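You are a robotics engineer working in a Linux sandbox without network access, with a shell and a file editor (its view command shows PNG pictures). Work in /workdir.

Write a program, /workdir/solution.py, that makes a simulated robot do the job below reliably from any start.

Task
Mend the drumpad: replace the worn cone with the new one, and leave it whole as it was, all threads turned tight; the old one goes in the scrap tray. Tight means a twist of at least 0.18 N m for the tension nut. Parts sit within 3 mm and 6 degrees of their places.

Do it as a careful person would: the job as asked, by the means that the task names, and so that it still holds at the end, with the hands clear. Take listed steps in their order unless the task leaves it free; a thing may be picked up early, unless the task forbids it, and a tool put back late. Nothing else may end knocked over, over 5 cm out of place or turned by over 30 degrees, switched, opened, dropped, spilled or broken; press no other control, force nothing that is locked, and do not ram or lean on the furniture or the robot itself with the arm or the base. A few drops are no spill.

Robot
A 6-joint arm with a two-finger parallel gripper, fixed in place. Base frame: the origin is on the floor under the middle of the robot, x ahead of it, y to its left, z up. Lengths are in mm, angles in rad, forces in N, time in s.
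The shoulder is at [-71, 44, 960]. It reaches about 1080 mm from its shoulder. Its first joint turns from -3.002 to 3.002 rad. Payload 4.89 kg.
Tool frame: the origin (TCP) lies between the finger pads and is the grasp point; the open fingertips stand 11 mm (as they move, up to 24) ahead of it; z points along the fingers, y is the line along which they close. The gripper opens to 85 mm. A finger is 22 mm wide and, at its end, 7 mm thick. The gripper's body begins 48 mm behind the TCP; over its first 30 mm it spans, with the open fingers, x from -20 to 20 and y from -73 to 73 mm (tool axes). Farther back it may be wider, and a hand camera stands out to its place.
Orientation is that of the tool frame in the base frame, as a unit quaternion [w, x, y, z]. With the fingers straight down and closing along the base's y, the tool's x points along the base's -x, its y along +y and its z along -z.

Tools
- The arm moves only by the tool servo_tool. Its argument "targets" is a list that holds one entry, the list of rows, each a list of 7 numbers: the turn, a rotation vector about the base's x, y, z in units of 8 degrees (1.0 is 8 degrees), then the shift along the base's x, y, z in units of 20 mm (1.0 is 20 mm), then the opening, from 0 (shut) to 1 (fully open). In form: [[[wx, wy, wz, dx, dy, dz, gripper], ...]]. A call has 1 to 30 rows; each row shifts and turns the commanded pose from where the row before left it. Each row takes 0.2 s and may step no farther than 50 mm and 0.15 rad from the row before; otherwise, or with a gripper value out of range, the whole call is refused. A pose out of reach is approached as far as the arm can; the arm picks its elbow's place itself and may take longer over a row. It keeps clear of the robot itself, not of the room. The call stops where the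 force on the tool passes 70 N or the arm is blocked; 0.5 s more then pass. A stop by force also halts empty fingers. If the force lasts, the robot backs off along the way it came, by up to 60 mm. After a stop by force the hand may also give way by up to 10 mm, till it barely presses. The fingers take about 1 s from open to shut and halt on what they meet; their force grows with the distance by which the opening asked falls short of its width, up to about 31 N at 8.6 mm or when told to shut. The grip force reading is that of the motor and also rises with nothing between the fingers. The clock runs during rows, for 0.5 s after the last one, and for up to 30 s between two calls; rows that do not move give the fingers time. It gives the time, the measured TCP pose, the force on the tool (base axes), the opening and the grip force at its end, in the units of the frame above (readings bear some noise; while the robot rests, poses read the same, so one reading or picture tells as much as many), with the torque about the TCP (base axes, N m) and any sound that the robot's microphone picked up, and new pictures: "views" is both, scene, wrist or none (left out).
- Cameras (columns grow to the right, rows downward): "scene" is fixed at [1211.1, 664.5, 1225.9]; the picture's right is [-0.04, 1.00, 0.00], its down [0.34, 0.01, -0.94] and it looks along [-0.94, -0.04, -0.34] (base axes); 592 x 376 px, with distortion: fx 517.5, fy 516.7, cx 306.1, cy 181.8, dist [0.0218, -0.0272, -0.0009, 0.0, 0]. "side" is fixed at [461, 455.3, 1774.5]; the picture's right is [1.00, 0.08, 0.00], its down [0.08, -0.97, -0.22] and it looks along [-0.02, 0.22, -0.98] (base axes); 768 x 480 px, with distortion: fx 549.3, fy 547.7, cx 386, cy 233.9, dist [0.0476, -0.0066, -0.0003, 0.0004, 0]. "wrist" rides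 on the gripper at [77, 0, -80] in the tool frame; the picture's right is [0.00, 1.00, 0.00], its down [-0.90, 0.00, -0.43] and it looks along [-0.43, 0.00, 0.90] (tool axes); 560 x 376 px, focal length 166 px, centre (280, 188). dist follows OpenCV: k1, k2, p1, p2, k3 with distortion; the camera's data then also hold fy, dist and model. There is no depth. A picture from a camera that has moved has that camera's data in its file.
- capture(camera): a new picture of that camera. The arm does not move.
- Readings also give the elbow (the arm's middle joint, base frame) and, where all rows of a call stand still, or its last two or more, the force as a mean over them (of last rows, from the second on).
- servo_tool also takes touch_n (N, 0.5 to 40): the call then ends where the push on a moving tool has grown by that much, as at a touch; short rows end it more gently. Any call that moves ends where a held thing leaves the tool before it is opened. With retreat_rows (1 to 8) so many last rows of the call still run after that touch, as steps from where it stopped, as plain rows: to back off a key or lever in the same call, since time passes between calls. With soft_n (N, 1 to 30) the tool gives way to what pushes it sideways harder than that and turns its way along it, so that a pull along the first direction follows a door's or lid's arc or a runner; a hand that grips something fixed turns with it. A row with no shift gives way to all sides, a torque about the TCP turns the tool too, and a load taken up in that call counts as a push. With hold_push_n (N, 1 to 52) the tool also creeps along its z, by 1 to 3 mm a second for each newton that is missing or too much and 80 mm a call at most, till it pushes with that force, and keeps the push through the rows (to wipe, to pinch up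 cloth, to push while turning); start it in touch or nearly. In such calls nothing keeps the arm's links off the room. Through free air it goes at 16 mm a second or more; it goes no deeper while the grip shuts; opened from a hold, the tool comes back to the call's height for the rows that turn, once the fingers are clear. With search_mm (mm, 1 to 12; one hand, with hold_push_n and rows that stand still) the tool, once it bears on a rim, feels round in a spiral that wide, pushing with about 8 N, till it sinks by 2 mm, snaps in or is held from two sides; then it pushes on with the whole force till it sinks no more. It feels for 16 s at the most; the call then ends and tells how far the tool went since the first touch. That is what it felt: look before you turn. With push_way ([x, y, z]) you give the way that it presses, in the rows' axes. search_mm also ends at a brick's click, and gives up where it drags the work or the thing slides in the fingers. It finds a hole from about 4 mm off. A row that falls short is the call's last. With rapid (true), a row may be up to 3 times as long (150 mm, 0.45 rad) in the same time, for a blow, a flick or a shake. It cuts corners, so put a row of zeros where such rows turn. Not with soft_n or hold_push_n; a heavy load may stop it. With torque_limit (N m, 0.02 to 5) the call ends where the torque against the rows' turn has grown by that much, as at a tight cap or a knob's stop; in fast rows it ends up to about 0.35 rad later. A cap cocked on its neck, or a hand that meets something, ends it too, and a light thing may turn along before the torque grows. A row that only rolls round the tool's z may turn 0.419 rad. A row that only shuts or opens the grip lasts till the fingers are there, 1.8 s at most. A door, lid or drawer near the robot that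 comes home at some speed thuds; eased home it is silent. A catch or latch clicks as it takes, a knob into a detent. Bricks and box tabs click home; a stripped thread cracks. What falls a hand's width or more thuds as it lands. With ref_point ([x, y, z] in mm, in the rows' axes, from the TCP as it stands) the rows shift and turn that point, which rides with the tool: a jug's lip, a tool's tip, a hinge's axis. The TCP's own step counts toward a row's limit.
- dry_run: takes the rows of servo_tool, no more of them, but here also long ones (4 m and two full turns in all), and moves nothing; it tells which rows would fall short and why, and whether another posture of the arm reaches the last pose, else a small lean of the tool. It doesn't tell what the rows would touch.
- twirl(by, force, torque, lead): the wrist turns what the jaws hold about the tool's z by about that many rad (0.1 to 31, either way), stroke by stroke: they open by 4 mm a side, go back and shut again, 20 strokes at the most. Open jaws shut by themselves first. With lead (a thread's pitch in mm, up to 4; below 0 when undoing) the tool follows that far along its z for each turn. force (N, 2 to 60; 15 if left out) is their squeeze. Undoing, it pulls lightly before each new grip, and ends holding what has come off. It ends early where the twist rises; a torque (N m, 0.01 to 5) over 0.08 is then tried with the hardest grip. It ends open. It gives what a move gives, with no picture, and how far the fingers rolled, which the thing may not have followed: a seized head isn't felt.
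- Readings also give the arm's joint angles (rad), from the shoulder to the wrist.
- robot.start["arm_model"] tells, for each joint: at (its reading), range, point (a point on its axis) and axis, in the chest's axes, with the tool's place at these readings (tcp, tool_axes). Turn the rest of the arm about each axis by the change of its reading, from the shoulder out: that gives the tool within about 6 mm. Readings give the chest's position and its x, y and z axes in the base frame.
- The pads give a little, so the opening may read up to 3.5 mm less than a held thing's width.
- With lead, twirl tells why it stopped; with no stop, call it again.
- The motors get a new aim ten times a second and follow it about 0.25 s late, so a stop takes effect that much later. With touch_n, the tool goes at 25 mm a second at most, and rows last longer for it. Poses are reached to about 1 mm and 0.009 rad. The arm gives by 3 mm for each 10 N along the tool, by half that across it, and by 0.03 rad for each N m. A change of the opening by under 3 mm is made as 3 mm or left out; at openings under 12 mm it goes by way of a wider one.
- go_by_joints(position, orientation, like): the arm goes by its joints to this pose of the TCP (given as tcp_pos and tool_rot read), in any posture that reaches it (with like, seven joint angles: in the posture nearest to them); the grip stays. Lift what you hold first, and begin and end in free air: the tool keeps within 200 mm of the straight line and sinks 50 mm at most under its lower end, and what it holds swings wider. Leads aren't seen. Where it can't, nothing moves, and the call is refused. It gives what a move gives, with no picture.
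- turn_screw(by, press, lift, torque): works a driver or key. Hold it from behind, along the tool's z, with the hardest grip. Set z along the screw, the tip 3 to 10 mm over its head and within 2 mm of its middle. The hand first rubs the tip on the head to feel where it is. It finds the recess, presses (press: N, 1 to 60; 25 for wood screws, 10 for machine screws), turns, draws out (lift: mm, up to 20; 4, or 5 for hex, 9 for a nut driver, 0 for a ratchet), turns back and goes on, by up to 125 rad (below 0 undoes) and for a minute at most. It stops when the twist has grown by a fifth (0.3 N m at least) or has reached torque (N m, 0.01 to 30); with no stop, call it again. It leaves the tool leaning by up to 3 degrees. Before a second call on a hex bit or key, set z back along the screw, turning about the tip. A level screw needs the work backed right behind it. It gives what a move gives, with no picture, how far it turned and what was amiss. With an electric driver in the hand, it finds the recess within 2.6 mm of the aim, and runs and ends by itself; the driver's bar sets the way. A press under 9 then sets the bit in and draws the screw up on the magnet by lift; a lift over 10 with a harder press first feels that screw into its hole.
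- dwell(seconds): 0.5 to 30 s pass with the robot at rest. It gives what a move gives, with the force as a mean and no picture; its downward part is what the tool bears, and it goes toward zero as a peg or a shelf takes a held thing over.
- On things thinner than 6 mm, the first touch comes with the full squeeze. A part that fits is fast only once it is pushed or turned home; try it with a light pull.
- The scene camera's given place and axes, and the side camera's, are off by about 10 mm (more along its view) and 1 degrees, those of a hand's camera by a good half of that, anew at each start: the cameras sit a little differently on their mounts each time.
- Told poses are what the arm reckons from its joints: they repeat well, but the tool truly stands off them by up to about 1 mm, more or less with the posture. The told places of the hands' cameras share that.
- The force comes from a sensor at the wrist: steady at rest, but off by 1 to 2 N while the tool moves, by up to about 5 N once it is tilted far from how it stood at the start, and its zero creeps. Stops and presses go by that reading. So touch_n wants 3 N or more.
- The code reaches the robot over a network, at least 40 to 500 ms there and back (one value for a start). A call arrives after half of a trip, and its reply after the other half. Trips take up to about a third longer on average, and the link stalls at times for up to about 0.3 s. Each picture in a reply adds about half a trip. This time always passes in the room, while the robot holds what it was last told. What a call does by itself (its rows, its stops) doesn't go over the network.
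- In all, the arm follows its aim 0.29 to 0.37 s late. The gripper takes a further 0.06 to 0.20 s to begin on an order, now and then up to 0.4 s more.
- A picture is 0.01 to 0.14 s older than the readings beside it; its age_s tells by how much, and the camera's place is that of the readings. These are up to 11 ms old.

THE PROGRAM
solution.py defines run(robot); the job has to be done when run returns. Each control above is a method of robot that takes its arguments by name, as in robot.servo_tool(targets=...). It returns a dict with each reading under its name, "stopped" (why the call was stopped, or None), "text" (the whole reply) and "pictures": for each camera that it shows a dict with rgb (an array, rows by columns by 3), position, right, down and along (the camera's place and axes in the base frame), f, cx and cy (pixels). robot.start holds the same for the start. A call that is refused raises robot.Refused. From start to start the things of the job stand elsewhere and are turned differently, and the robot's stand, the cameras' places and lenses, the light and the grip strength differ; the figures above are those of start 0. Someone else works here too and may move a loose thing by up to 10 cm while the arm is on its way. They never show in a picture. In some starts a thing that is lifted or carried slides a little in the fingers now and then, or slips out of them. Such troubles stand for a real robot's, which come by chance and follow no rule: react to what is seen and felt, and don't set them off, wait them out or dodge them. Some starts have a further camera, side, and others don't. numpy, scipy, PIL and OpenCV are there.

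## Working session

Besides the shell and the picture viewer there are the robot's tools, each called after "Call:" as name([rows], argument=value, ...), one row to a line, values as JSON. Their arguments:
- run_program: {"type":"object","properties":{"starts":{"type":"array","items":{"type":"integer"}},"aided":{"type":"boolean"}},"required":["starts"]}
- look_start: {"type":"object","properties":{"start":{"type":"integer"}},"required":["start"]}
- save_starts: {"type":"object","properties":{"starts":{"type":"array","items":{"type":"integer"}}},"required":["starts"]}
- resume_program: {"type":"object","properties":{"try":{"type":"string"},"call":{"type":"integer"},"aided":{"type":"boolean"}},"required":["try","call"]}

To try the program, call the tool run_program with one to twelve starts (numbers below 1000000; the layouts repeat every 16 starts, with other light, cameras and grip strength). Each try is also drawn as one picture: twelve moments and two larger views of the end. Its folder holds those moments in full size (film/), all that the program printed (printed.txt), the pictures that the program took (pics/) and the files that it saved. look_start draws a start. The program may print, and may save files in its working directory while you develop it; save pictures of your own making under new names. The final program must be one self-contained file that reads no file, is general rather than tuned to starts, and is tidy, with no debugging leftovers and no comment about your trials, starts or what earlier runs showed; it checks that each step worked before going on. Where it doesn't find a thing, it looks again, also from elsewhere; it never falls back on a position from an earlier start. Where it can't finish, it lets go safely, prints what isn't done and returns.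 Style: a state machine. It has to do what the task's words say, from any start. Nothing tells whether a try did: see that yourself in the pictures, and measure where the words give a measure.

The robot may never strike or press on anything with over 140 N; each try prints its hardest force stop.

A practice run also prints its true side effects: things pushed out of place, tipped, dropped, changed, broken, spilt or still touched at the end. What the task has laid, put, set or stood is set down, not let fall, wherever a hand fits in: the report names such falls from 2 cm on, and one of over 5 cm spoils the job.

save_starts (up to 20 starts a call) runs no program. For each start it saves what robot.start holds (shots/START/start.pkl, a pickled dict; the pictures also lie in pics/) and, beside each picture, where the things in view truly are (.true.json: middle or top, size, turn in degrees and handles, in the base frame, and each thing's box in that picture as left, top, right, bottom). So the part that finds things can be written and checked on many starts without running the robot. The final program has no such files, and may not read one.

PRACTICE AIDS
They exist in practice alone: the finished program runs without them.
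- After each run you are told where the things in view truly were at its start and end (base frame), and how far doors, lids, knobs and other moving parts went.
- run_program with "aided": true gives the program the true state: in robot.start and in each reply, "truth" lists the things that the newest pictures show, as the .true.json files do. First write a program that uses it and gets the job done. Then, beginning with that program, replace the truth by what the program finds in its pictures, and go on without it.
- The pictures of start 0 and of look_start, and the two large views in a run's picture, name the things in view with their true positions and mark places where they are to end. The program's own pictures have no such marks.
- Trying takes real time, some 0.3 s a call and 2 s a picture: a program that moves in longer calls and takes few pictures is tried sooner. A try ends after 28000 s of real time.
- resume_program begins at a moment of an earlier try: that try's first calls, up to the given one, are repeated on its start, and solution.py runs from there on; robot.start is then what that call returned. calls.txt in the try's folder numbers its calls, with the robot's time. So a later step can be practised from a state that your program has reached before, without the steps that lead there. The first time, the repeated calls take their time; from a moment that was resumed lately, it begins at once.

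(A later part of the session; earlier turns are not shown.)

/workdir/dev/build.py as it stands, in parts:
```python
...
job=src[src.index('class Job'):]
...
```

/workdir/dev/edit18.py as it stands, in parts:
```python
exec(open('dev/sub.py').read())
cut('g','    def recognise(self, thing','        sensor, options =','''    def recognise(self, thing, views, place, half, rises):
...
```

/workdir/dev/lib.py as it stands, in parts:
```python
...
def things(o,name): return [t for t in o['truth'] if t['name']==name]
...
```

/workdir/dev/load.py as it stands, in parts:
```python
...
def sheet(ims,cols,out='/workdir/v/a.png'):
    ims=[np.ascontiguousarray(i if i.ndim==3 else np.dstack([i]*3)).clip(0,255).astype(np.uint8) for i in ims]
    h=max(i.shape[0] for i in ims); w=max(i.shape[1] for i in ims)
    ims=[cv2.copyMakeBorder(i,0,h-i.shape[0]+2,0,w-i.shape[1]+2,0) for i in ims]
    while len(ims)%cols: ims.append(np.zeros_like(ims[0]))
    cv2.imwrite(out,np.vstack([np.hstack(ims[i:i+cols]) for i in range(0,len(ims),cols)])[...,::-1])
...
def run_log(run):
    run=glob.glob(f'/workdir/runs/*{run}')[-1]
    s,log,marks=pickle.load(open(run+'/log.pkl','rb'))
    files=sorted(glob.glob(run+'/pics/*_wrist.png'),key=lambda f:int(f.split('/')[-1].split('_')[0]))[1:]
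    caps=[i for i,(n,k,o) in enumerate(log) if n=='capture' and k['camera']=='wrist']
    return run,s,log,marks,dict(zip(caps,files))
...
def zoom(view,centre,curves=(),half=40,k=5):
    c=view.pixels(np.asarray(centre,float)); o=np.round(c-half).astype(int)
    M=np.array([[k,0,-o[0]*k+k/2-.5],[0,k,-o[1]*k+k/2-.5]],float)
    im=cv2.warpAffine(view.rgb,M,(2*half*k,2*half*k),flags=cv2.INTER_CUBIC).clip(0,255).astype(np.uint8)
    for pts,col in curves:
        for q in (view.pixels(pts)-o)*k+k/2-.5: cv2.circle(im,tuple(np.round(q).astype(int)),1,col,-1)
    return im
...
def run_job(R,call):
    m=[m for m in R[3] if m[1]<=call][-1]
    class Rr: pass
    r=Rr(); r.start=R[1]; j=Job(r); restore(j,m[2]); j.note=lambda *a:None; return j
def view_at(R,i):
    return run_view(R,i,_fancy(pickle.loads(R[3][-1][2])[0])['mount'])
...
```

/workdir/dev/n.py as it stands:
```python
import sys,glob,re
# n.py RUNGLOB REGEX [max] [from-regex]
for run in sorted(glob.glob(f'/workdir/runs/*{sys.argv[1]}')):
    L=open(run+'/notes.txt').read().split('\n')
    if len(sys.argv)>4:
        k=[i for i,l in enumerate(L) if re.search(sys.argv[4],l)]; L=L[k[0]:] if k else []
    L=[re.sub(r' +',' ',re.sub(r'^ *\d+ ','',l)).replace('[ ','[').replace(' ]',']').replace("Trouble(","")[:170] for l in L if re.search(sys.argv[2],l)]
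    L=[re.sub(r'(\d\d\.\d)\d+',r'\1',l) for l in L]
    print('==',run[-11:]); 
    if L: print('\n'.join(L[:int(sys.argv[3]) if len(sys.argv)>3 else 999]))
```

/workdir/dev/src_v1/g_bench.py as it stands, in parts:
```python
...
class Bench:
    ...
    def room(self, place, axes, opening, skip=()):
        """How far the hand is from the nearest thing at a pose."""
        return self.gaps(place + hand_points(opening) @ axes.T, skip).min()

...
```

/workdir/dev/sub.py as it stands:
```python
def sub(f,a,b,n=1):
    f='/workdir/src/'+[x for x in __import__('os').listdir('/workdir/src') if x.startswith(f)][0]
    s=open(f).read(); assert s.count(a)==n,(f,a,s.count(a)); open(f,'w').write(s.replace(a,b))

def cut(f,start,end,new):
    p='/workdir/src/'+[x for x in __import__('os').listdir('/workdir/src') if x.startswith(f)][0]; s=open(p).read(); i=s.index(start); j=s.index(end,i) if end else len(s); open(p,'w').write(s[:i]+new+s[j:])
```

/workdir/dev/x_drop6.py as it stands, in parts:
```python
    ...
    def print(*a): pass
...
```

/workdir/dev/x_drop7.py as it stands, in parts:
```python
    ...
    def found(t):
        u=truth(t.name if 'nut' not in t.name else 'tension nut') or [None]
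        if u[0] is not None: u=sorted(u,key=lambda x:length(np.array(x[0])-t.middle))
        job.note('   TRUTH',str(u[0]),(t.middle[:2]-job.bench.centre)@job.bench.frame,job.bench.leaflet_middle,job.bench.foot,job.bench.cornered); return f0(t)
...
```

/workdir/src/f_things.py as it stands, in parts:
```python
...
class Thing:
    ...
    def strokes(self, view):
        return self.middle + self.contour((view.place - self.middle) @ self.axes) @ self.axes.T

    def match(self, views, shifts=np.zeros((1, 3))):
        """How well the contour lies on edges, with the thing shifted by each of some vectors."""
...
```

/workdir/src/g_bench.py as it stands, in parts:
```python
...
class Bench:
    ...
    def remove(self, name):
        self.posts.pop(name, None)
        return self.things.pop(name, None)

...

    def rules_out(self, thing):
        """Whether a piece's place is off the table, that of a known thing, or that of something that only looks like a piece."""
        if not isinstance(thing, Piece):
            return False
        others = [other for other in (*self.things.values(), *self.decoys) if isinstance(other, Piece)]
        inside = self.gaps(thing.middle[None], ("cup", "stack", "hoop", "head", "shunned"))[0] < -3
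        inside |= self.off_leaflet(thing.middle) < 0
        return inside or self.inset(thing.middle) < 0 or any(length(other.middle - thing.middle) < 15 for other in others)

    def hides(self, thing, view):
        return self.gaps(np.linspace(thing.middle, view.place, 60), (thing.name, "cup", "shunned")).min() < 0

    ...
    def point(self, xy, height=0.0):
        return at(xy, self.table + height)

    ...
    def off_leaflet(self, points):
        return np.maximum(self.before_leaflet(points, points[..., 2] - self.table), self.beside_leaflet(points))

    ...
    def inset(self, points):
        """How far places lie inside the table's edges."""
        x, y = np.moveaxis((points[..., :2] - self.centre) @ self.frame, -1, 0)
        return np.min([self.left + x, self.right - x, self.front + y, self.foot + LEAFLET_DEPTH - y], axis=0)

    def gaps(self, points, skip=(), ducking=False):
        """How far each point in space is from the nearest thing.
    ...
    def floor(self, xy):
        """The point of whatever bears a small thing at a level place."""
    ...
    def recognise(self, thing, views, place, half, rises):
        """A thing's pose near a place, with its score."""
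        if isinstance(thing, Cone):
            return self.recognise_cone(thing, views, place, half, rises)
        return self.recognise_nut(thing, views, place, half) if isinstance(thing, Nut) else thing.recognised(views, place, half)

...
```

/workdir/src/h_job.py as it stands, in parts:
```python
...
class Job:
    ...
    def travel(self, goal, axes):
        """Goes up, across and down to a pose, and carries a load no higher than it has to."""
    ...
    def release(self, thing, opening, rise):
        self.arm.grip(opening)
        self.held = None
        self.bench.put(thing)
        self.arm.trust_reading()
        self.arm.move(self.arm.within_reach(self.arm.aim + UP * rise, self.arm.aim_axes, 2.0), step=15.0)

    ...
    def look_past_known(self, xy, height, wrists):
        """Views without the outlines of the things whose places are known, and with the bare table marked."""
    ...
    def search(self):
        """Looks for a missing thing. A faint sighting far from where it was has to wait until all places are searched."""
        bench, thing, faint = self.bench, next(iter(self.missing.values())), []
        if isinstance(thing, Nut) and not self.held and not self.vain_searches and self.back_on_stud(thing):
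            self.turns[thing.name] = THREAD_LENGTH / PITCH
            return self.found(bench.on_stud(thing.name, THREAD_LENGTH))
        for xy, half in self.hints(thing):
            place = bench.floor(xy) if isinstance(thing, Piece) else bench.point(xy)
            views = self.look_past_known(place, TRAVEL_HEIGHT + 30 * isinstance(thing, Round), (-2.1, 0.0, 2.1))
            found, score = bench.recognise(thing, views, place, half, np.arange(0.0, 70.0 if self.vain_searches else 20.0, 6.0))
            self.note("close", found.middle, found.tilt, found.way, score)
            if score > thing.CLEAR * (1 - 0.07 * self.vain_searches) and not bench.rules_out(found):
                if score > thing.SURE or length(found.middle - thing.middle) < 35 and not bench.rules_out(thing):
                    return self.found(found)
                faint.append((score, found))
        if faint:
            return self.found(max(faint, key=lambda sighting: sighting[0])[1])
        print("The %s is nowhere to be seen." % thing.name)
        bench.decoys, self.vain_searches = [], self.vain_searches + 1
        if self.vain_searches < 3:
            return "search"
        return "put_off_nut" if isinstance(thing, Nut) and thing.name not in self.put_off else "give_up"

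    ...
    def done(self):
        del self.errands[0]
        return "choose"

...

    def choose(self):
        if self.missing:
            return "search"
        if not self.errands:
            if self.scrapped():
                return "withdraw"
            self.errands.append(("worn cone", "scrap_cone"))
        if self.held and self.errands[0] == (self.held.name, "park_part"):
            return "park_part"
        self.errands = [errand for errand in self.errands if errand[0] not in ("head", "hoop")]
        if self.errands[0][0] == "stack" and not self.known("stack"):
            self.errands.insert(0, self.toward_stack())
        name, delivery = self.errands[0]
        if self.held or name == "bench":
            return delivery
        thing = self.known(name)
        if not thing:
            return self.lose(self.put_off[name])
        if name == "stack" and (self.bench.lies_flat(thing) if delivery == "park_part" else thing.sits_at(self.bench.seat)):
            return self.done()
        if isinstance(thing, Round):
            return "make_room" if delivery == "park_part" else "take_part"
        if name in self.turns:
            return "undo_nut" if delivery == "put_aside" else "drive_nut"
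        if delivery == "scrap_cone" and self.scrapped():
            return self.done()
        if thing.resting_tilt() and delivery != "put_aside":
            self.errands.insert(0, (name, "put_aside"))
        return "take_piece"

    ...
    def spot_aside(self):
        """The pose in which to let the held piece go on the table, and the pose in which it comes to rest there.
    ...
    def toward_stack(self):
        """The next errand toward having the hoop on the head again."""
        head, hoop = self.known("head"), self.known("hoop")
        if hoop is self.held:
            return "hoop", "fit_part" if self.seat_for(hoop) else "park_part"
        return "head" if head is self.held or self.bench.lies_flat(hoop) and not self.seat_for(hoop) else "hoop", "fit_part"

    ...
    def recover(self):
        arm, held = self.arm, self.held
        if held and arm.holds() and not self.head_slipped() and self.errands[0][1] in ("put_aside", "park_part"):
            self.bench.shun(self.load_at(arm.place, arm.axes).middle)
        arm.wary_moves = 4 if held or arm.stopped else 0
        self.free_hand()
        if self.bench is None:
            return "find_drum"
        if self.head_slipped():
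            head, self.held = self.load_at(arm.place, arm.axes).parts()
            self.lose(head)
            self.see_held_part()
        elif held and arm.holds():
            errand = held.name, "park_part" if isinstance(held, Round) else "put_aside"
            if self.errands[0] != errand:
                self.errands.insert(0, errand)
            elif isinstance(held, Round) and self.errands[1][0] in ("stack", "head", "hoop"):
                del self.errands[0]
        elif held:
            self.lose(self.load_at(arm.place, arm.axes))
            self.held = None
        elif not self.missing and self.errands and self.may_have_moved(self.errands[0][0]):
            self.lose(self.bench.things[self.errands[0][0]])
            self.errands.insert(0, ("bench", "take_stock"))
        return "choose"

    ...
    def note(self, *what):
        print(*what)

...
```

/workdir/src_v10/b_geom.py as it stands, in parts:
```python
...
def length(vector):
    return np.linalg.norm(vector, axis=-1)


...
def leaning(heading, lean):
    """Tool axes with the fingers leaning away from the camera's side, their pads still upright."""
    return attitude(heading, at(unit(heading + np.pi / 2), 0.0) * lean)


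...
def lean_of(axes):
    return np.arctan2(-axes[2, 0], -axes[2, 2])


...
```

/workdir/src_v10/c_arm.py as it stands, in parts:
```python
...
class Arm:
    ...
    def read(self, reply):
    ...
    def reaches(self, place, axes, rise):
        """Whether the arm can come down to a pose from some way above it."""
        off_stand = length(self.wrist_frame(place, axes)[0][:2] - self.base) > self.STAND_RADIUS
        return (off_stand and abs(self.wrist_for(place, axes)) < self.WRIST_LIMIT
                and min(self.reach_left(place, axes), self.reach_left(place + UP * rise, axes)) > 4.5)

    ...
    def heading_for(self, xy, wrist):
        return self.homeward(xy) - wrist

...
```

Call:
run_program(starts=[170,177,176,172,167,173], aided=true)

```text
start 170: the program ran to its end; ended at 1624 s after 595 calls; force stops 0; side effects: none; picture: runs/043_start170/film.png
truly, at the start (base frame, mm): new cone middle [483.0, 805.0, 758.0], turned 89.0 degrees; mesh head middle [330.0, 823.0, 800.0], turned 45.0 degrees; drum hoop middle [322.0, 831.0, 806.0], turned 45.0 degrees; tension nut middle [259.0, 894.0, 817.0], turned 45.0 degrees; tension nut middle [304.0, 726.0, 817.0], turned 45.0 degrees; tension nut middle [426.0, 849.0, 817.0], turned 45.0 degrees; scrap tray top [266.0, 615.0, 744.0], turned 26.0 degrees
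truly, at the end (base frame, mm): new cone middle [329.0, 823.0, 779.0], turned 2.0 degrees; mesh head middle [329.0, 822.0, 800.0], turned 45.0 degrees; drum hoop middle [322.0, 831.0, 806.0], turned 45.0 degrees; tension nut middle [259.0, 894.0, 817.0], turned 70.0 degrees; tension nut middle [426.0, 849.0, 817.0], turned -97.0 degrees; tension nut middle [304.0, 726.0, 817.0], turned 154.0 degrees; worn cone middle [267.0, 613.0, 762.0], turned -27.0 degrees; scrap tray top [266.0, 615.0, 744.0], turned 26.0 degrees; scrap tray middle [266.0, 615.0, 755.0], turned 26.0 degrees; leaflet middle [185.0, 1013.0, 873.0], turned 44.0 degrees
The drumpad is mended.

start 177: the program ran to its end; ended at 2140 s after 805 calls; force stops 0; side effects: none; picture: runs/043_start177/film.png
truly, at the start (base frame, mm): new cone middle [805.0, 383.0, 758.0], turned 97.0 degrees; mesh head middle [865.0, 299.0, 800.0], turned 0.0 degrees; drum hoop middle [865.0, 310.0, 806.0], turned 0.0 degrees; tension nut middle [865.0, 399.0, 817.0], turned 0.0 degrees; tension nut middle [778.0, 249.0, 817.0], turned 0.0 degrees; tension nut middle [952.0, 249.0, 817.0], turned 0.0 degrees; scrap tray top [707.0, 295.0, 744.0], turned -95.0 degrees; scrap tray middle [707.0, 295.0, 755.0], turned -95.0 degrees
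truly, at the end (base frame, mm): new cone middle [866.0, 299.0, 779.0], turned 140.0 degrees; mesh head middle [864.0, 299.0, 800.0], turned 0.0 degrees; drum hoop middle [866.0, 310.0, 806.0], turned 0.0 degrees; tension nut middle [865.0, 399.0, 817.0], turned -176.0 degrees; tension nut middle [778.0, 249.0, 817.0], turned -119.0 degrees; tension nut middle [952.0, 249.0, 817.0], turned 82.0 degrees; worn cone middle [710.0, 293.0, 762.0], turned 27.0 degrees; scrap tray top [707.0, 295.0, 744.0], turned -95.0 degrees; scrap tray middle [707.0, 295.0, 755.0], turned -95.0 degrees; leaflet middle [906.0, 562.0, 873.0], turned 1.0 degrees
The drumpad is mended.

start 176: the program ran to its end; ended at 1125 s after 423 calls; force stops 0; side effects: none; picture: runs/043_start176/film.png
truly, at the start (base frame, mm): new cone middle [273.0, 581.0, 758.0], turned 146.0 degrees; mesh head middle [436.0, 717.0, 800.0], turned 45.0 degrees; drum hoop middle [428.0, 725.0, 806.0], turned 45.0 degrees; tension nut middle [365.0, 788.0, 817.0], turned 45.0 degrees; tension nut middle [410.0, 620.0, 817.0], turned 45.0 degrees; tension nut middle [532.0, 743.0, 817.0], turned 45.0 degrees; scrap tray top [411.0, 542.0, 744.0], turned 21.0 degrees
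truly, at the end (base frame, mm): new cone middle [436.0, 717.0, 779.0], turned 100.0 degrees; mesh head middle [435.0, 717.0, 800.0], turned 45.0 degrees; drum hoop middle [428.0, 725.0, 806.0], turned 45.0 degrees; tension nut middle [365.0, 788.0, 817.0], turned 167.0 degrees; tension nut middle [410.0, 620.0, 817.0], turned -71.0 degrees; tension nut middle [532.0, 743.0, 817.0], turned 15.0 degrees; worn cone middle [413.0, 542.0, 762.0], turned -41.0 degrees; scrap tray top [411.0, 542.0, 744.0], turned 21.0 degrees; scrap tray middle [411.0, 542.0, 755.0], turned 21.0 degrees; leaflet middle [252.0, 911.0, 873.0], turned 49.0 degrees
The drumpad is mended.

start 172: the program ran to its end; ended at 1201 s after 544 calls; force stops 0; side effects: none; picture: runs/043_start172/film.png
truly, at the start (base frame, mm): new cone middle [175.0, 701.0, 758.0], turned 121.0 degrees; mesh head middle [365.0, 788.0, 800.0], turned 45.0 degrees; drum hoop middle [357.0, 796.0, 806.0], turned 45.0 degrees; tension nut middle [294.0, 858.0, 817.0], turned 45.0 degrees; tension nut middle [339.0, 691.0, 817.0], turned 45.0 degrees; tension nut middle [461.0, 814.0, 817.0], turned 45.0 degrees; scrap tray top [296.0, 611.0, 744.0], turned -36.0 degrees; scrap tray middle [296.0, 611.0, 755.0], turned -36.0 degrees
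truly, at the end (base frame, mm): new cone middle [364.0, 788.0, 779.0], turned 111.0 degrees; mesh head middle [364.0, 788.0, 800.0], turned 45.0 degrees; drum hoop middle [357.0, 797.0, 806.0], turned 45.0 degrees; tension nut middle [294.0, 858.0, 817.0], turned 48.0 degrees; tension nut middle [339.0, 691.0, 817.0], turned -42.0 degrees; tension nut middle [461.0, 814.0, 817.0], turned 70.0 degrees; worn cone middle [299.0, 611.0, 762.0], turned 51.0 degrees; scrap tray top [296.0, 611.0, 744.0], turned -36.0 degrees; scrap tray middle [296.0, 611.0, 755.0], turned -36.0 degrees; leaflet middle [180.0, 986.0, 873.0], turned 42.0 degrees
The drumpad is mended.

start 167: the program ran to its end; ended at 914 s after 369 calls; force stops 0; side effects: none; picture: runs/043_start167/film.png
truly, at the start (base frame, mm): new cone middle [242.0, 654.0, 758.0], turned 168.0 degrees; mesh head middle [365.0, 788.0, 800.0], turned 45.0 degrees; drum hoop middle [357.0, 796.0, 806.0], turned 45.0 degrees; tension nut middle [294.0, 858.0, 817.0], turned 45.0 degrees; tension nut middle [339.0, 691.0, 817.0], turned 45.0 degrees; tension nut middle [461.0, 814.0, 817.0], turned 45.0 degrees; scrap tray top [372.0, 638.0, 744.0], turned -51.0 degrees
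truly, at the end (base frame, mm): new cone middle [365.0, 788.0, 779.0], turned 107.0 degrees; mesh head middle [364.0, 787.0, 800.0], turned 45.0 degrees; drum hoop middle [357.0, 796.0, 806.0], turned 44.0 degrees; tension nut middle [294.0, 858.0, 817.0], turned -19.0 degrees; tension nut middle [339.0, 691.0, 817.0], turned -80.0 degrees; tension nut middle [461.0, 814.0, 817.0], turned 45.0 degrees; worn cone middle [371.0, 638.0, 762.0], turned -11.0 degrees; scrap tray top [372.0, 638.0, 744.0], turned -51.0 degrees; scrap tray middle [372.0, 638.0, 755.0], turned -51.0 degrees; leaflet middle [183.0, 932.0, 873.0], turned 46.0 degrees
The drumpad is mended.

start 173: the program ran to its end; ended at 1289 s after 630 calls; force stops 0; side effects: none; picture: runs/043_start173/film.png
truly, at the start (base frame, mm): new cone middle [428.0, 538.0, 758.0], turned 43.0 degrees; mesh head middle [400.0, 682.0, 800.0], turned 45.0 degrees; drum hoop middle [392.0, 690.0, 806.0], turned 45.0 degrees; tension nut middle [330.0, 752.0, 817.0], turned 45.0 degrees; tension nut middle [374.0, 585.0, 817.0], turned 45.0 degrees; tension nut middle [497.0, 708.0, 817.0], turned 45.0 degrees; scrap tray top [267.0, 567.0, 744.0], turned 63.0 degrees; leaflet middle [185.0, 784.0, 873.0], turned 45.0 degrees; scrap tray middle [267.0, 567.0, 755.0], turned 63.0 degrees
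truly, at the end (base frame, mm): new cone middle [428.0, 538.0, 758.0], turned 43.0 degrees; mesh head middle [541.0, 822.0, 748.0], turned 90.0 degrees; drum hoop middle [530.0, 823.0, 754.0], turned 90.0 degrees; tension nut middle [559.0, 663.0, 757.0], turned -158.0 degrees; tension nut middle [359.0, 473.0, 757.0], turned -9.0 degrees; tension nut middle [283.0, 583.0, 757.0], turned -28.0 degrees; worn cone middle [248.0, 541.0, 758.0], turned -65.0 degrees; scrap tray top [266.0, 566.0, 744.0], turned 64.0 degrees; scrap tray middle [266.0, 566.0, 755.0], turned 64.0 degrees; leaflet middle [185.0, 784.0, 873.0], turned 45.0 degrees
Not done: worn cone: scrap cone; new cone: seat cone; stack: fit part; third nut: start nu
```

```bash
cd /workdir; grep -v -E "confirm|intruder|twist|stroke" runs/043_start173/notes.txt | cut -c1-175 | head -190
```

```text
   0 #0 > find_drum first nut
   7 #4 > measure_drum first nut
  27 #16 drum [ -1.613   1.834  -0.9     0.003  -0.003   0.005 399.612 682.624 740.225   0.264] 1.0 2.156
  36 #20 bench 739.9 127.0 0.0 294.0 198.0 378.0
  36 #20 first tray [267.61  567.632 739.9  ] 0.795
  36 #20 first new cone [427.36  538.632 757.9  ] 0.575
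  36 #20 > undo_nut first nut
 116 #43 > put_aside first nut
 116 #43 aside first nut [-98.854  85.017] 0.0 -0.003
 126 #47 down first nut True [0.002 0.016 0.2  ] 25.7
 129 #50 > undo_nut second nut
 206 #72 > put_aside second nut
 216 #74 DROP second nut [-104.687   61.167] 97.417
 218 #75 > recover second nut
 223 #78 > search second nut
 251 #88 close [258.36  692.632 750.968] 1.33 -2.124 0.384
 251 #88    TRUTH ([258.0, 692.0, 751.0], 76, 112.0) [-92.63  107.104] -82.0 127.0 False
 251 #88 > take_piece second nut
 251 #88 grip second nut -18.219 -0.0 1.33 52.0 [ 0.     0.    24.002]
 273 #96 > put_aside second nut
 273 #96 aside second nut [-155.775 -127.02 ] 1.33 -0.003
 287 #100 down second nut True [-0.158 -0.116  0.201] 36.7
 290 #103 > take_piece second nut
 290 #103 grip second nut 10.342 -0.62 1.33 46.0 [ 0.     0.    28.673]
 308 #113 > put_aside second nut
 308 #113 aside second nut [-176.977 -119.914] 0.0 0.708
 320 #119 down second nut True [-0.093 -0.04   0.895] 25.4
 323 #122 > undo_nut third nut
 400 #144 > put_aside third nut
 404 #145 DROP third nut [-139.642   55.989] 94.172
 406 #146 > recover third nut
 411 #149 > search third nut
 440 #159 close [287.86  673.882 750.968] 1.33 -0.01 0.335
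 440 #159    TRUTH ([289.0, 674.0, 751.0], 76, 91.0) [-85.085  72.974] -82.0 127.0 False
 440 #159 > take_piece third nut
 440 #159 grip third nut -2.818 -0.3 1.33 46.0 [-14.184   0.142  45.856]
 452 #163 > put_aside third nut
 452 #163 aside third nut [  91.7   -134.503] 1.33 -0.303
 466 #167 down third nut True [ 0.334 -0.034 -0.299] 25.0
 469 #170 > take_piece third nut
 469 #170 grip third nut 13.465 -0.84 1.33 46.0 [ 0.     0.    29.212]
 489 #180 > put_aside third nut
 489 #180 aside third nut [  98.783 -127.444] 0.0 0.491
 504 #187 down third nut True [-0.201 -0.113  0.003] 25.4
 507 #190 > take_stock bench
 516 #194 > search stack
 538 #204 close [282.11  583.382 756.7  ] 1.571 -2.064 0.421
 538 #204    TRUTH ([283.0, 582.0, 757.0], 90, -28.0) [-153.244   13.16 ] -82.0 127.0 False
 538 #204 > make_room stack
 538 #204 part aside [197.99  -0.33] []
 538 #204 > take_part stack
 538 #204 pinch 90.0 2.964 True 0.0
 546 #206 part seen [-0.024  0.167  0.665] -0.0 2.87 [2.913]
 558 #211 held part [-1.018  0.411 -2.834] [-0.024  0.032  0.017] 1.951
 560 #213 held part [-0.091 -0.027 -0.126] [0.001 0.001 0.   ] 1.972
 560 #213 > park_part stack
 570 #216 down stack True [ 0.447 -0.042  0.474] 9.8
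 575 #220 let go [1.582 1.009 0.755] [ 0.011 -0.001 -0.007] 1.803
 575 #220 > take_piece worn cone
 575 #220 grip worn cone 13.981 -0.0 0.0 50.0 [ 0.    0.   29.11]
 588 #226 > scrap_cone worn cone
 598 #233 down worn cone True [ 0.148 -0.416 24.6  ] 26.5
 598 #233 !! scrap_cone Trouble("something is in the cone's way")
 598 #233 > recover worn cone
 602 #235 > put_aside worn cone
 602 #235 aside worn cone [-134.48   -77.558] 0.0 0.0
 615 #241 down worn cone True [-0.087  0.173 -0.5  ] 26.5
 618 #244 > take_piece worn cone
 618 #244 grip worn cone 11.357 -0.0 0.0 50.0 [ 0.    0.   33.61]
 628 #249 > scrap_cone worn cone
 636 #253 down worn cone True [-0.421  0.208 25.001] 26.9
 636 #253 !! scrap_cone Trouble("something is in the cone's way")
 636 #253 > recover worn cone
 639 #255 > put_aside worn cone
 639 #255 aside worn cone [-134.48   -77.558] 0.0 -0.001
 654 #262 down worn cone True [-0.053  0.285  0.101] 26.9
 657 #265 > take_piece worn cone
 657 #265 grip worn cone 11.359 -0.0 0.0 50.0 [ 0.    0.   33.61]
 672 #275 > scrap_cone worn cone
 682 #281 down worn cone True [ 0.102  0.41  24.903] 27.3
 682 #281 !! scrap_cone Trouble("something is in the cone's way")
 682 #281 > recover worn cone
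 685 #283 > put_aside worn cone
 685 #283 aside worn cone [-134.48   -77.558] 0.0 0.003
 699 #289 down worn cone True [ 0.029 -0.072  0.003] 27.3
 702 #292 > take_piece worn cone
 702 #292 grip worn cone 11.359 -0.0 0.0 50.0 [ 0.    0.   33.61]
 713 #298 > scrap_cone worn cone
 724 #305 down worn cone True [-0.039 -0.064 25.201] 26.5
 724 #305 !! scrap_cone Trouble("something is in the cone's way")
 724 #305 > recover worn cone
 727 #307 > put_aside worn cone
 727 #307 aside worn cone [-134.48   -77.558] 0.0 0.004
 742 #314 down worn cone True [ 0.415 -0.322  0.001] 26.5
 745 #317 > take_piece worn cone
 745 #317 grip worn cone 11.361 -0.0 0.0 50.0 [ 0.    0.   33.61]
 754 #322 > scrap_cone worn cone
 763 #328 down worn cone True [ 0.259  0.274 25.201] 27.3
 763 #328 !! scrap_cone Trouble("something is in the cone's way")
 763 #328 > recover worn cone
 767 #330 > put_aside worn cone
 767 #330 aside worn cone [-134.48   -77.558] 0.0 0.002
 782 #337 down worn cone True [-0.494 -0.065  0.201] 27.3
 785 #340 > take_piece worn cone
 785 #340 grip worn cone 11.359 -0.0 0.0 50.0 [ 0.    0.   33.61]
 796 #346 > scrap_cone worn cone
 807 #353 down worn cone True [-0.347 -0.01  25.103] 26.9
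 807 #353 !! scrap_cone Trouble("something is in the cone's way")
 807 #353 > recover worn cone
 810 #355 > put_aside worn cone
 810 #355 aside worn cone [-134.48   -77.558] 0.0 -0.006
 825 #362 down worn cone True [0.194 0.565 0.103] 26.9
 828 #365 > take_piece worn cone
 828 #365 grip worn cone 11.36 -0.0 0.0 50.0 [ 0.    0.   33.61]
 839 #371 > scrap_cone worn cone
 847 #375 down worn cone True [ 0.033 -0.144 24.8  ] 27.3
 847 #375 !! scrap_cone Trouble("something is in the cone's way")
 847 #375 > recover worn cone
 850 #377 > put_aside worn cone
 850 #377 aside worn cone [-134.48   -77.558] 0.0 0.004
 865 #384 down worn cone True [-0.147  0.478 -0.1  ] 27.3
 868 #387 > take_piece worn cone
 868 #387 grip worn cone 11.359 -0.0 0.0 50.0 [ 0.    0.   33.61]
 878 #392 > scrap_cone worn cone
 887 #397 down worn cone True [-0.324  0.216 25.   ] 26.9
 887 #397 !! scrap_cone Trouble("something is in the cone's way")
 887 #397 > recover worn cone
 890 #399 > put_aside worn cone
 890 #399 aside worn cone [-134.48   -77.558] 0.0 0.002
 905 #406 down worn cone True [ 0.208  0.49  -0.1  ] 26.9
 908 #409 > take_piece worn cone
 908 #409 grip worn cone 11.358 -0.0 0.0 50.0 [ 0.    0.   33.61]
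 920 #416 > scrap_cone worn cone
 931 #423 down worn cone True [-0.31  -0.671 25.   ] 27.3
 931 #423 !! scrap_cone Trouble("something is in the cone's way")
 931 #423 > recover worn cone
 934 #425 > put_aside worn cone
 934 #425 aside worn cone [-134.48   -77.558] 0.0 0.006
 949 #432 down worn cone True [ 0.029 -0.347 -0.1  ] 27.3
 952 #435 > take_piece worn cone
 952 #435 grip worn cone 11.379 -0.0 0.0 50.0 [ 0.    0.   33.61]
 965 #444 > scrap_cone worn cone
 976 #451 down worn cone True [ 0.099  0.498 25.301] 26.9
 976 #451 !! scrap_cone Trouble("something is in the cone's way")
 976 #451 > recover worn cone
 980 #453 > put_aside worn cone
 980 #453 aside worn cone [-134.48   -77.558] 0.0 -0.001
 992 #457 down worn cone True [0.25  0.53  0.001] 26.9
 996 #460 > take_piece worn cone
 996 #460 grip worn cone 11.359 -0.0 0.0 50.0 [ 0.    0.   33.61]
1010 #470 > scrap_cone worn cone
1021 #477 down worn cone True [-0.322  0.076 25.199] 26.9
1021 #477 !! scrap_cone Trouble("something is in the cone's way")
1021 #477 > recover worn cone
1025 #479 > put_aside worn cone
1025 #479 aside worn cone [-134.48   -77.558] 0.0 0.003
1036 #483 down worn cone True [-0.083 -0.268 -0.001] 26.9
1041 #486 > take_piece worn cone
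1041 #486 grip worn cone 11.36 -0.0 0.0 50.0 [ 0.    0.   33.61]
1055 #495 > scrap_cone worn cone
1065 #502 down worn cone True [ 0.049 -0.403 25.2  ] 27.3
1065 #502 !! scrap_cone Trouble("something is in the cone's way")
1065 #502 > recover worn cone
1069 #504 > put_aside worn cone
1069 #504 aside worn cone [-134.48   -77.558] 0.0 0.003
1084 #511 down worn cone True [ 0.119 -0.194  0.1  ] 27.3
1087 #514 > take_piece worn cone
1087 #514 grip worn cone 11.361 -0.0 0.0 50.0 [ 0.    0.   33.61]
1105 #527 > scrap_cone worn cone
1115 #534 down worn cone True [ 0.14  -0.2   24.999] 26.5
1115 #534 !! scrap_cone Trouble("something is in the cone's way")
1115 #534 > recover worn cone
1119 #536 > put_aside worn cone
1119 #536 aside worn cone [-134.48   -77.558] 0.0 0.002
1134 #543 down worn cone True [-0.053  0.177 -0.101] 26.5
1137 #546 > take_piece worn cone
1137 #546 grip worn cone 11.361 -0.0 0.0 50.0 [ 0.    0.   33.61]
1146 #551 > scrap_cone worn cone
1157 #558 down worn cone True [-0.052  0.558 25.1  ] 27.3
1157 #558 !! scrap_cone Trouble("something is in the cone's way")
1157 #558 > recover worn cone
1160 #560 > put_aside worn cone
1160 #560 aside worn cone [-134.48   -77.558] 0.0 -0.003
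1172 #564 down worn cone True [ 0.341  0.193 -0.1  ] 27.3
1176 #567 > take_piece worn cone
1176 #567 grip worn cone 11.38 -0.0 0.0 50.0 [ 0.    0.   33.61]
1187 #573 > scrap_cone worn cone
1198 #580 down worn cone True [-0.227  0.145 25.299] 26.9
1198 #580 !! scrap_cone Trouble("something is in the cone's way")
1198 #580 > recover worn cone
```

View /workdir/runs/043_start173/film.png

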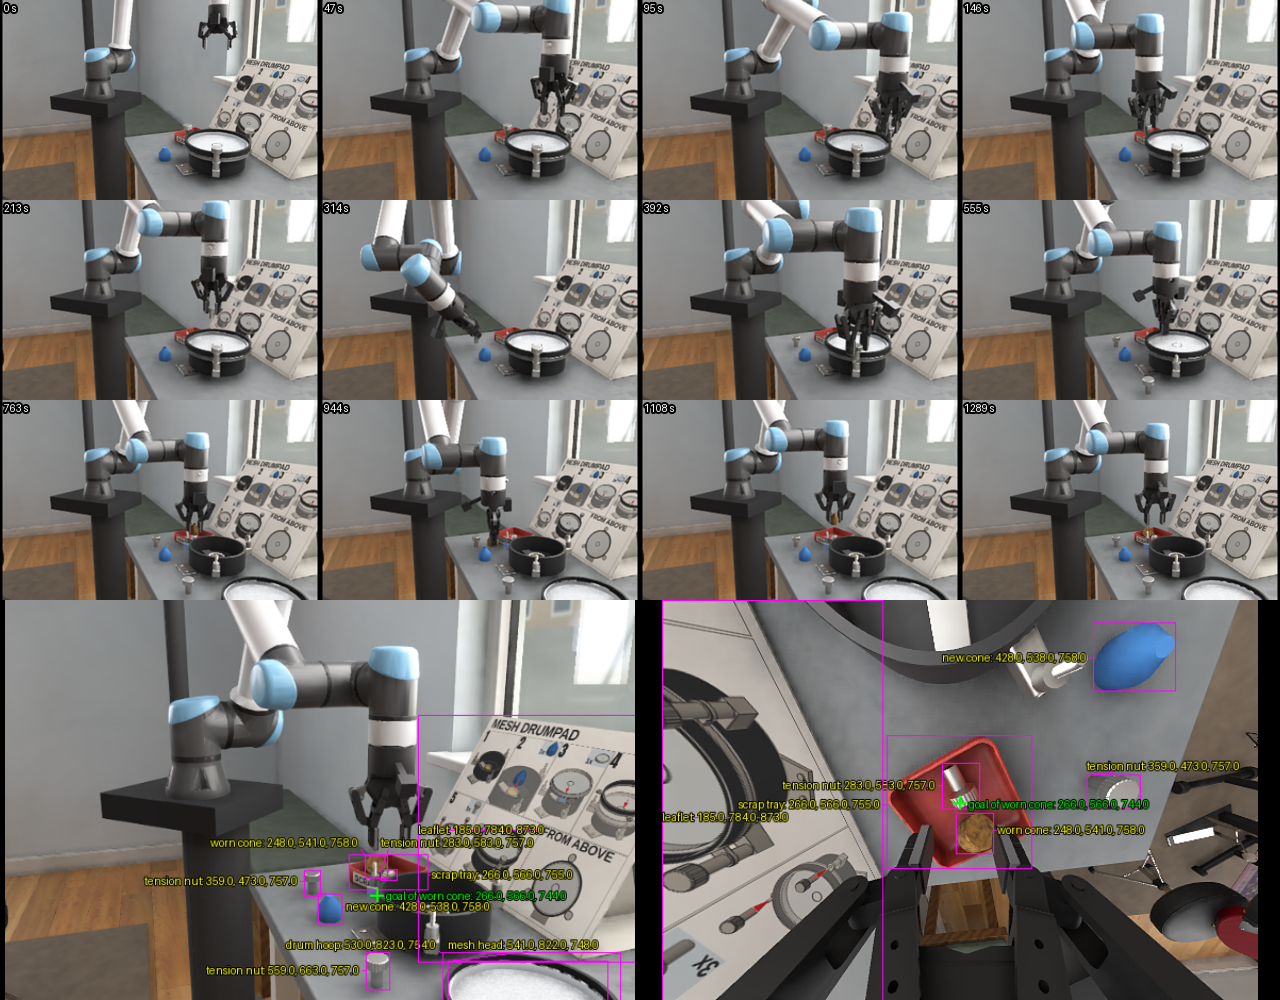

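```bash
cd /workdir; cat > dev/edit19.py <<'E'
exec(open('dev/sub.py').read())
sub('h','''    def choose(self):
''','''    def strays(self):
        """The pieces still to be fitted that are in the way: in the tray, in the shell or on the head."""
        bench = self.bench
        names = [name for name, delivery in self.errands if delivery in ("start_nut", "seat_cone") and name not in self.turns]
        return [name for name in names if name in bench.things and bench.floor(bench.things[name].middle)[2] > bench.table]

    def choose(self):
''')
sub('h','''            self.errands.insert(0, self.toward_stack())
        name, delivery''','''            self.errands.insert(0, self.toward_stack())
        if not self.held and (strays := self.strays()) and self.errands[0][0] not in strays:
            self.errands.insert(0, (strays[0], "put_aside"))
        name, delivery''')
sub('h','''            if self.errands[0] != errand:
                self.errands.insert(0, errand)
''','''            if self.errands[0] != errand:
                self.errands[:0] = [errand] + [("bench", "take_stock")] * isinstance(held, Piece)
''')
E
python dev/edit19.py; python dev/n.py '043*' 'DROP|TRUTH|!!|drag |wait' 200 | grep -v start173 | cut -c1-170 | head -90
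```

```text
== 43_start167
#72 DROP second nut [-167.2 107.9] 95.0
#86 TRUTH ([170.0, 746.0, 757.0], 0, 134.0) [-166.8 108.1] -26.0 133.0 False
#125 DROP third nut [-84.5 101.3] 88.9
#139 TRUTH ([233.0, 800.0, 757.0], 0, 6.0) [-84.0 101.8] -26.0 133.0 False
== 43_start170
#62 DROP first nut [-189.4 127.1] 66.7
#76 TRUTH ([105.0, 779.0, 757.0], 0, 99.0) [-189.8 127.8] 30.0 138.0 False
#81 DROP first nut [-205.1 113.2] 66.1
#95 TRUTH ([103.0, 758.0, 757.0], 0, 41.0) [-206.1 114.2] 30.0 138.0 True
#133 DROP second nut [-152.7 111.9] 77.2
#147 TRUTH ([141.0, 794.0, 757.0], 0, -44.0) [-153.2 112.6] 30.0 138.0 True
#217 DROP third nut [-166.8 41.8] 96.4
#231 TRUTH ([174.0, 799.0, 751.0], 76, 26.0) [-127.4 92.8] 30.0 138.0 True
#276 TRUTH ([179.0, 755.0, 751.0], 76, 6.0) [-154.4 57.6] 30.0 138.0 True
== 43_start172
#47 DROP first nut [-199.0 162.8] 65.9
#61 TRUTH ([109.0, 764.0, 757.0], 0, 44.0) [-198.1 163.7] 6.0 173.0 False
#67 DROP first nut [-207.6 160.5] 59.5
#81 TRUTH ([150.0, 808.0, 757.0], 180, -81.0) [-137.7 165.9] 6.0 173.0 False
#189 DROP second nut [-25.1 124.5] 80.7
#203 TRUTH ([259.0, 857.0, 757.0], 0, -92.0) [-25.6 123.8] 6.0 173.0 False
#246 DROP third nut [-131.9 134.3] 87.1
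#260 TRUTH ([124.0, 782.0, 757.0], 180, -22.0) [-174.7 165.7] 6.0 173.0 False
#350 TRUTH ([365.0, 788.0, 779.0], 0, 45.0) [-0.177 -0.177] 6.0 173.0 False
#74 DROP second nut [-104.6 61.1] 97.4
#88 TRUTH ([258.0, 692.0, 751.0], 76, 112.0) [-92.6 107.1] -82.0 127.0 False
#145 DROP third nut [-139.6 55.9] 94.1
#159 TRUTH ([289.0, 674.0, 751.0], 76, 91.0) [-85.0 72.9] -82.0 127.0 False
#204 TRUTH ([283.0, 582.0, 757.0], 90, -28.0) [-153.2 13.1] -82.0 127.0 False
#233 !! scrap_cone "something is in the cone's way")
#253 !! scrap_cone "something is in the cone's way")
#281 !! scrap_cone "something is in the cone's way")
#305 !! scrap_cone "something is in the cone's way")
#328 !! scrap_cone "something is in the cone's way")
#353 !! scrap_cone "something is in the cone's way")
#375 !! scrap_cone "something is in the cone's way")
#397 !! scrap_cone "something is in the cone's way")
#423 !! scrap_cone "something is in the cone's way")
#451 !! scrap_cone "something is in the cone's way")
#477 !! scrap_cone "something is in the cone's way")
#502 !! scrap_cone "something is in the cone's way")
#534 !! scrap_cone "something is in the cone's way")
#558 !! scrap_cone "something is in the cone's way")
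#580 !! scrap_cone "something is in the cone's way")
#603 !! scrap_cone "something is in the cone's way")
#626 !! scrap_cone "something is in the cone's way")
== 43_start176
#44 DROP first nut [-201.9 147.0] 69.0
#58 TRUTH ([189.0, 678.0, 757.0], 0, 127.0) [-201.5 147.7] 8.0 169.0 False
#69 DROP first nut [-211.1 153.8] 62.8
#83 TRUTH ([162.0, 671.0, 751.0], 76, 97.0) [-226.3 161.2] 8.0 169.0 False
#119 DROP second nut [-143.5 107.0] 77.8
#133 TRUTH ([257.0, 691.0, 757.0], 0, 143.0) [-143.9 108.1] 8.0 169.0 True
#169 DROP third nut [-147.3 46.6] 65.2
#183 TRUTH ([299.0, 647.0, 757.0], 0, -15.0) [-146.9 47.5] 8.0 169.0 True
== 43_start177
#30 TRUTH ([805.0, 383.0, 758.0], 0, 97.0) [-60.5 84.5] 38.0 164.0 False
#62 DROP first nut [-200.0 149.0] 63.8
#241 TRUTH ([666.0, 449.0, 757.0], 0, 65.0) [-199.5 149.4] 38.0 164.0 False
#252 !! put_aside 'a move ended early: stopped in row 12: the held thing left the tool; the commanded pose is now the measured one')
#265 TRUTH ([650.0, 437.0, 751.0], 76, 121.0) [-214.9 137.4] 38.0 164.0 True
#329 DROP second nut [-108.2 44.5] 79.5
#343 TRUTH ([751.0, 361.0, 751.0], 76, 3.0) [-114.7 61.5] 38.0 164.0 True
#343 drag [750.5 360.6 750.9] 0.917 [-12.2 29.5 0.] -0.0 [0. 0. 6.] 51.1
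#359 TRUTH ([738.0, 367.0, 751.0], 76, -30.0) [-126.9 67.2] 38.0 164.0 True
#359 drag [738.2 366.3 750.9] 0.977 [-14.0 28.7 0.] -0.0 [0. 0. 6.] 51.1
#375 TRUTH ([727.0, 378.0, 751.0], 77, -38.0) [-138.7 78.7] 38.0 164.0 True
#380 !! take_piece 'a move ended early: stopped in row 4: the held thing left the tool; the commanded pose is now the measured one')
#393 TRUTH ([727.0, 378.0, 751.0], 77, -39.0) [-137.8 78.0] 38.0 164.0 True
#418 !! put_aside 'a move ended early: stopped in row 22: the held thing left the tool; the commanded pose is now the measured one')
#431 TRUTH ([709.0, 432.0, 751.0], 76, -134.0) [-156.4 132.6] 38.0 164.0 True
#519 DROP third nut [-136.1 66.8] 108.8
#533 TRUTH ([716.0, 374.0, 751.0], 76, 84.0) [-149.6 74.4] 38.0 164.0 True
```

```bash
cd /workdir; sed -n '/DROP first/,/#252/p' runs/043_start177/notes.txt | cut -c1-150 | head -40; cat > dev/l10.py <<'E'
exec(open('dev/load.py').read())
R=run_log('043_start177'); j=run_job(R,70); b=j.bench; caps=[i for i in sorted(R[4]) if i>62]
nut=j.missing['first nut']
def known(ids):
    j.look_round=lambda *a:[view_at(R,i) for i in ids]
    return j.look_past_known(0,0,0)
ims=[]
for ids in (caps[:2],caps[2:5]):
    V=known(ids); f,sc=b.recognise(nut,V,b.floor(np.array([666.,449.])),20,[0]); print(f.middle,f.tilt,f.way,sc,[round(float(f.match([v])[0]),2) for v in V],b.rules_out(f))
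    for v in V: ims.append(zoom(v,f.middle,[(f.strokes(v).reshape(-1,3),(0,255,0))],30,5))
sheet(ims,5)
E
python dev/l10.py
```

```text
 160 #62 DROP first nut [-200.007  149.025] 63.886
 161 #63 > recover first nut
 167 #66 > search first nut
 197 #76 close [665.754 448.852 757.4  ] 0.0 0.0 0.234
 210 #82 close [666.039 448.774 757.4  ] 0.0 0.0 0.255
 261 #109 close [664.004 421.102 752.7  ] 1.571 -3.505 0.059
 275 #115 close [854.754 467.852 750.968] 1.33 1.209 0.065
 301 #125 close [666.254 448.852 757.4  ] 0.0 0.0 0.223
 313 #131 close [665.539 448.774 757.4  ] 0.0 0.0 0.211
 339 #141 close [590.754 111.852 750.968] 1.33 -3.282 0.085
 354 #147 close [684.004 265.602 754.968] 1.33 -3.373 0.104
 380 #157 close [665.789 448.524 757.4  ] 0.0 0.0 0.221
 391 #163 close [666.254 449.102 757.4  ] 0.0 0.0 0.252
 404 #169 close [666.252 448.924 757.4  ] 0.0 0.0 0.245
 418 #175 close [794.752 480.405 757.4  ] 0.0 0.0 0.12
 432 #181 close [802.229 391.266 752.7  ] 1.571 1.571 0.083
 444 #187 close [738.871 325.258 756.7  ] 1.571 1.409 0.103
 458 #193 close [862.426 379.601 757.4  ] 0.0 0.0 0.104
 472 #199 close [723.603 233.218 750.968] 1.33 -1.541 0.061
 485 #205 close [906.426 380.473 752.7  ] 1.571 -2.286 0.054
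 498 #211 close [984.251 450.047 752.7  ] 1.571 -1.601 0.059
 512 #217 close [844.249 206.363 750.968] 1.33 1.469 0.214
 528 #223 close [953.284 291.927 752.7  ] 1.571 -3.273 0.045
 542 #229 close [886.965 208.075 750.968] 1.33 1.571 0.134
 558 #235 close [1065.25   463.779  750.968] 1.33 -1.037 0.126
 573 #241 close [937.733 246.237 750.968] 1.33 -3.635 0.106
 573 #241    TRUTH ([666.0, 449.0, 757.0], 0, 65.0) [-199.501  149.459] 38.0 164.0 False
 573 #241 > take_piece first nut
 573 #241 grip first nut 13.699 -0.0 0.0 46.0 [ 0.     0.    23.262]
 593 #251 > put_aside first nut
 596 #252 !! put_aside Trouble('a move ended early: stopped in row 12: the held thing left the tool; the commanded pose is now the measured one')
[665.25 448.75 757.4 ] 0.0 0.0 0.21583311 [0.27, 0.17] False
[665.75 449.   757.4 ] 0.0 0.0 0.232495 [0.22, 0.28, 0.22] False
```

View /workdir/v/a.png

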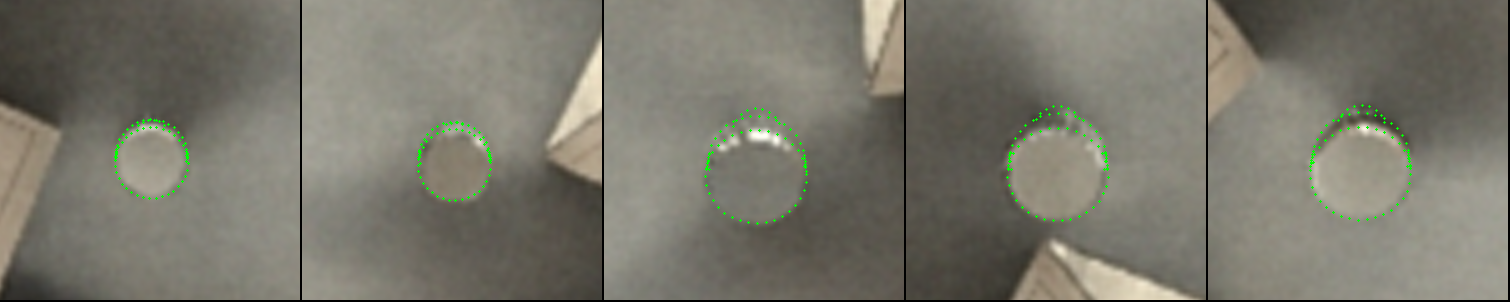

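```bash
cd /workdir; cat > dev/edit20.py <<'E'
exec(open('dev/sub.py').read())
sub('h','length(found.middle - thing.middle) < 35 and not bench.rules_out(thing):','length((found.middle - thing.middle)[:2]) < 35 and not bench.misleads(thing):')
sub('h','and self.errands[0][0] not in strays:','and self.errands[0][0] not in ("bench", *strays):')
cut('g','    def rules_out','    def hides','''    def misleads(self, thing):
        """Whether a piece's place is that of a known piece, or that of something that only looks like a piece."""
        others = [other for other in (*self.things.values(), *self.decoys) if isinstance(other, Piece)]
        return any(length(other.middle - thing.middle) < 15 for other in others)

    def rules_out(self, thing):
        """Whether a piece can't be at its place."""
        if not isinstance(thing, Piece):
            return False
        inside = self.gaps(thing.middle[None], ("cup", "stack", "hoop", "head", "shunned"))[0] < -3
        return inside or min(self.off_leaflet(thing.middle), self.inset(thing.middle)) < 0 or self.misleads(thing)

''')
E
python dev/edit20.py; grep -n "def rules_out" -A8 src/g_bench.py; cat > dev/x_stray.py <<'E'

def HOOK(job):
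    rng=np.random.default_rng(int(abs(job.arm.place.sum())*100)+3)
    arm=job.arm; todo=[1]; mode=int(abs(job.arm.place.sum())*10)%3
    f=job.put_aside
    def g():
        b=job.bench
        if not todo or job.held.name!='third nut': return f()
        todo.pop(); load,rest=job.spot_aside()
        xy=b.things['tray'].middle[:2]+rng.normal(size=2)*6 if mode<2 else b.centre+rng.normal(size=2)*15
        for k in range(3000):
            ax=leaning(arm.heading_for(xy,rng.uniform(-2.6,2.6)),lean_of(arm.axes)); p=b.point(xy,62 if mode<2 else 112)-ax@job.grasp[0]
            if arm.reaches(p,ax,60) and job.room(p,ax,50.)>6: break
        job.travel(p,ax); job.note('DROP',job.held.name,mode); job.release(rest,50.,45.)
        if mode==1: job.errands.remove(("bench","take_stock"))
        return job.done()
    job.put_aside=g
E
python dev/build.py +dev/x_stray.py; python - <<'E'
import pickle,glob,numpy as np
for st in (173,176,167,172,170,177,178,179,180,181):
    f=glob.glob(f'runs/*_start{st}/log.pkl')[-1]; s=pickle.load(open(f,'rb'))[0]
    print(st,int(abs(np.array(s['tcp_pos']).sum())*10)%3,end='; ')
E
```

```text
107:    def rules_out(self, thing):
108-        """Whether a piece can't be at its place."""
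109-        if not isinstance(thing, Piece):
110-            return False
111-        inside = self.gaps(thing.middle[None], ("cup", "stack", "hoop", "head", "shunned"))[0] < -3
112-        return inside or min(self.off_leaflet(thing.middle), self.inset(thing.middle)) < 0 or self.misleads(thing)
113-
114-    def hides(self, thing, view):
115-        return self.gaps(np.linspace(thing.middle, view.place, 60), (thing.name, "cup", "shunned")).min() < 0
173 1; 176 2; 167 0; 172 2; 170 1; 177 1; 178 2; 179 1; 180 1; 181 2; 
```

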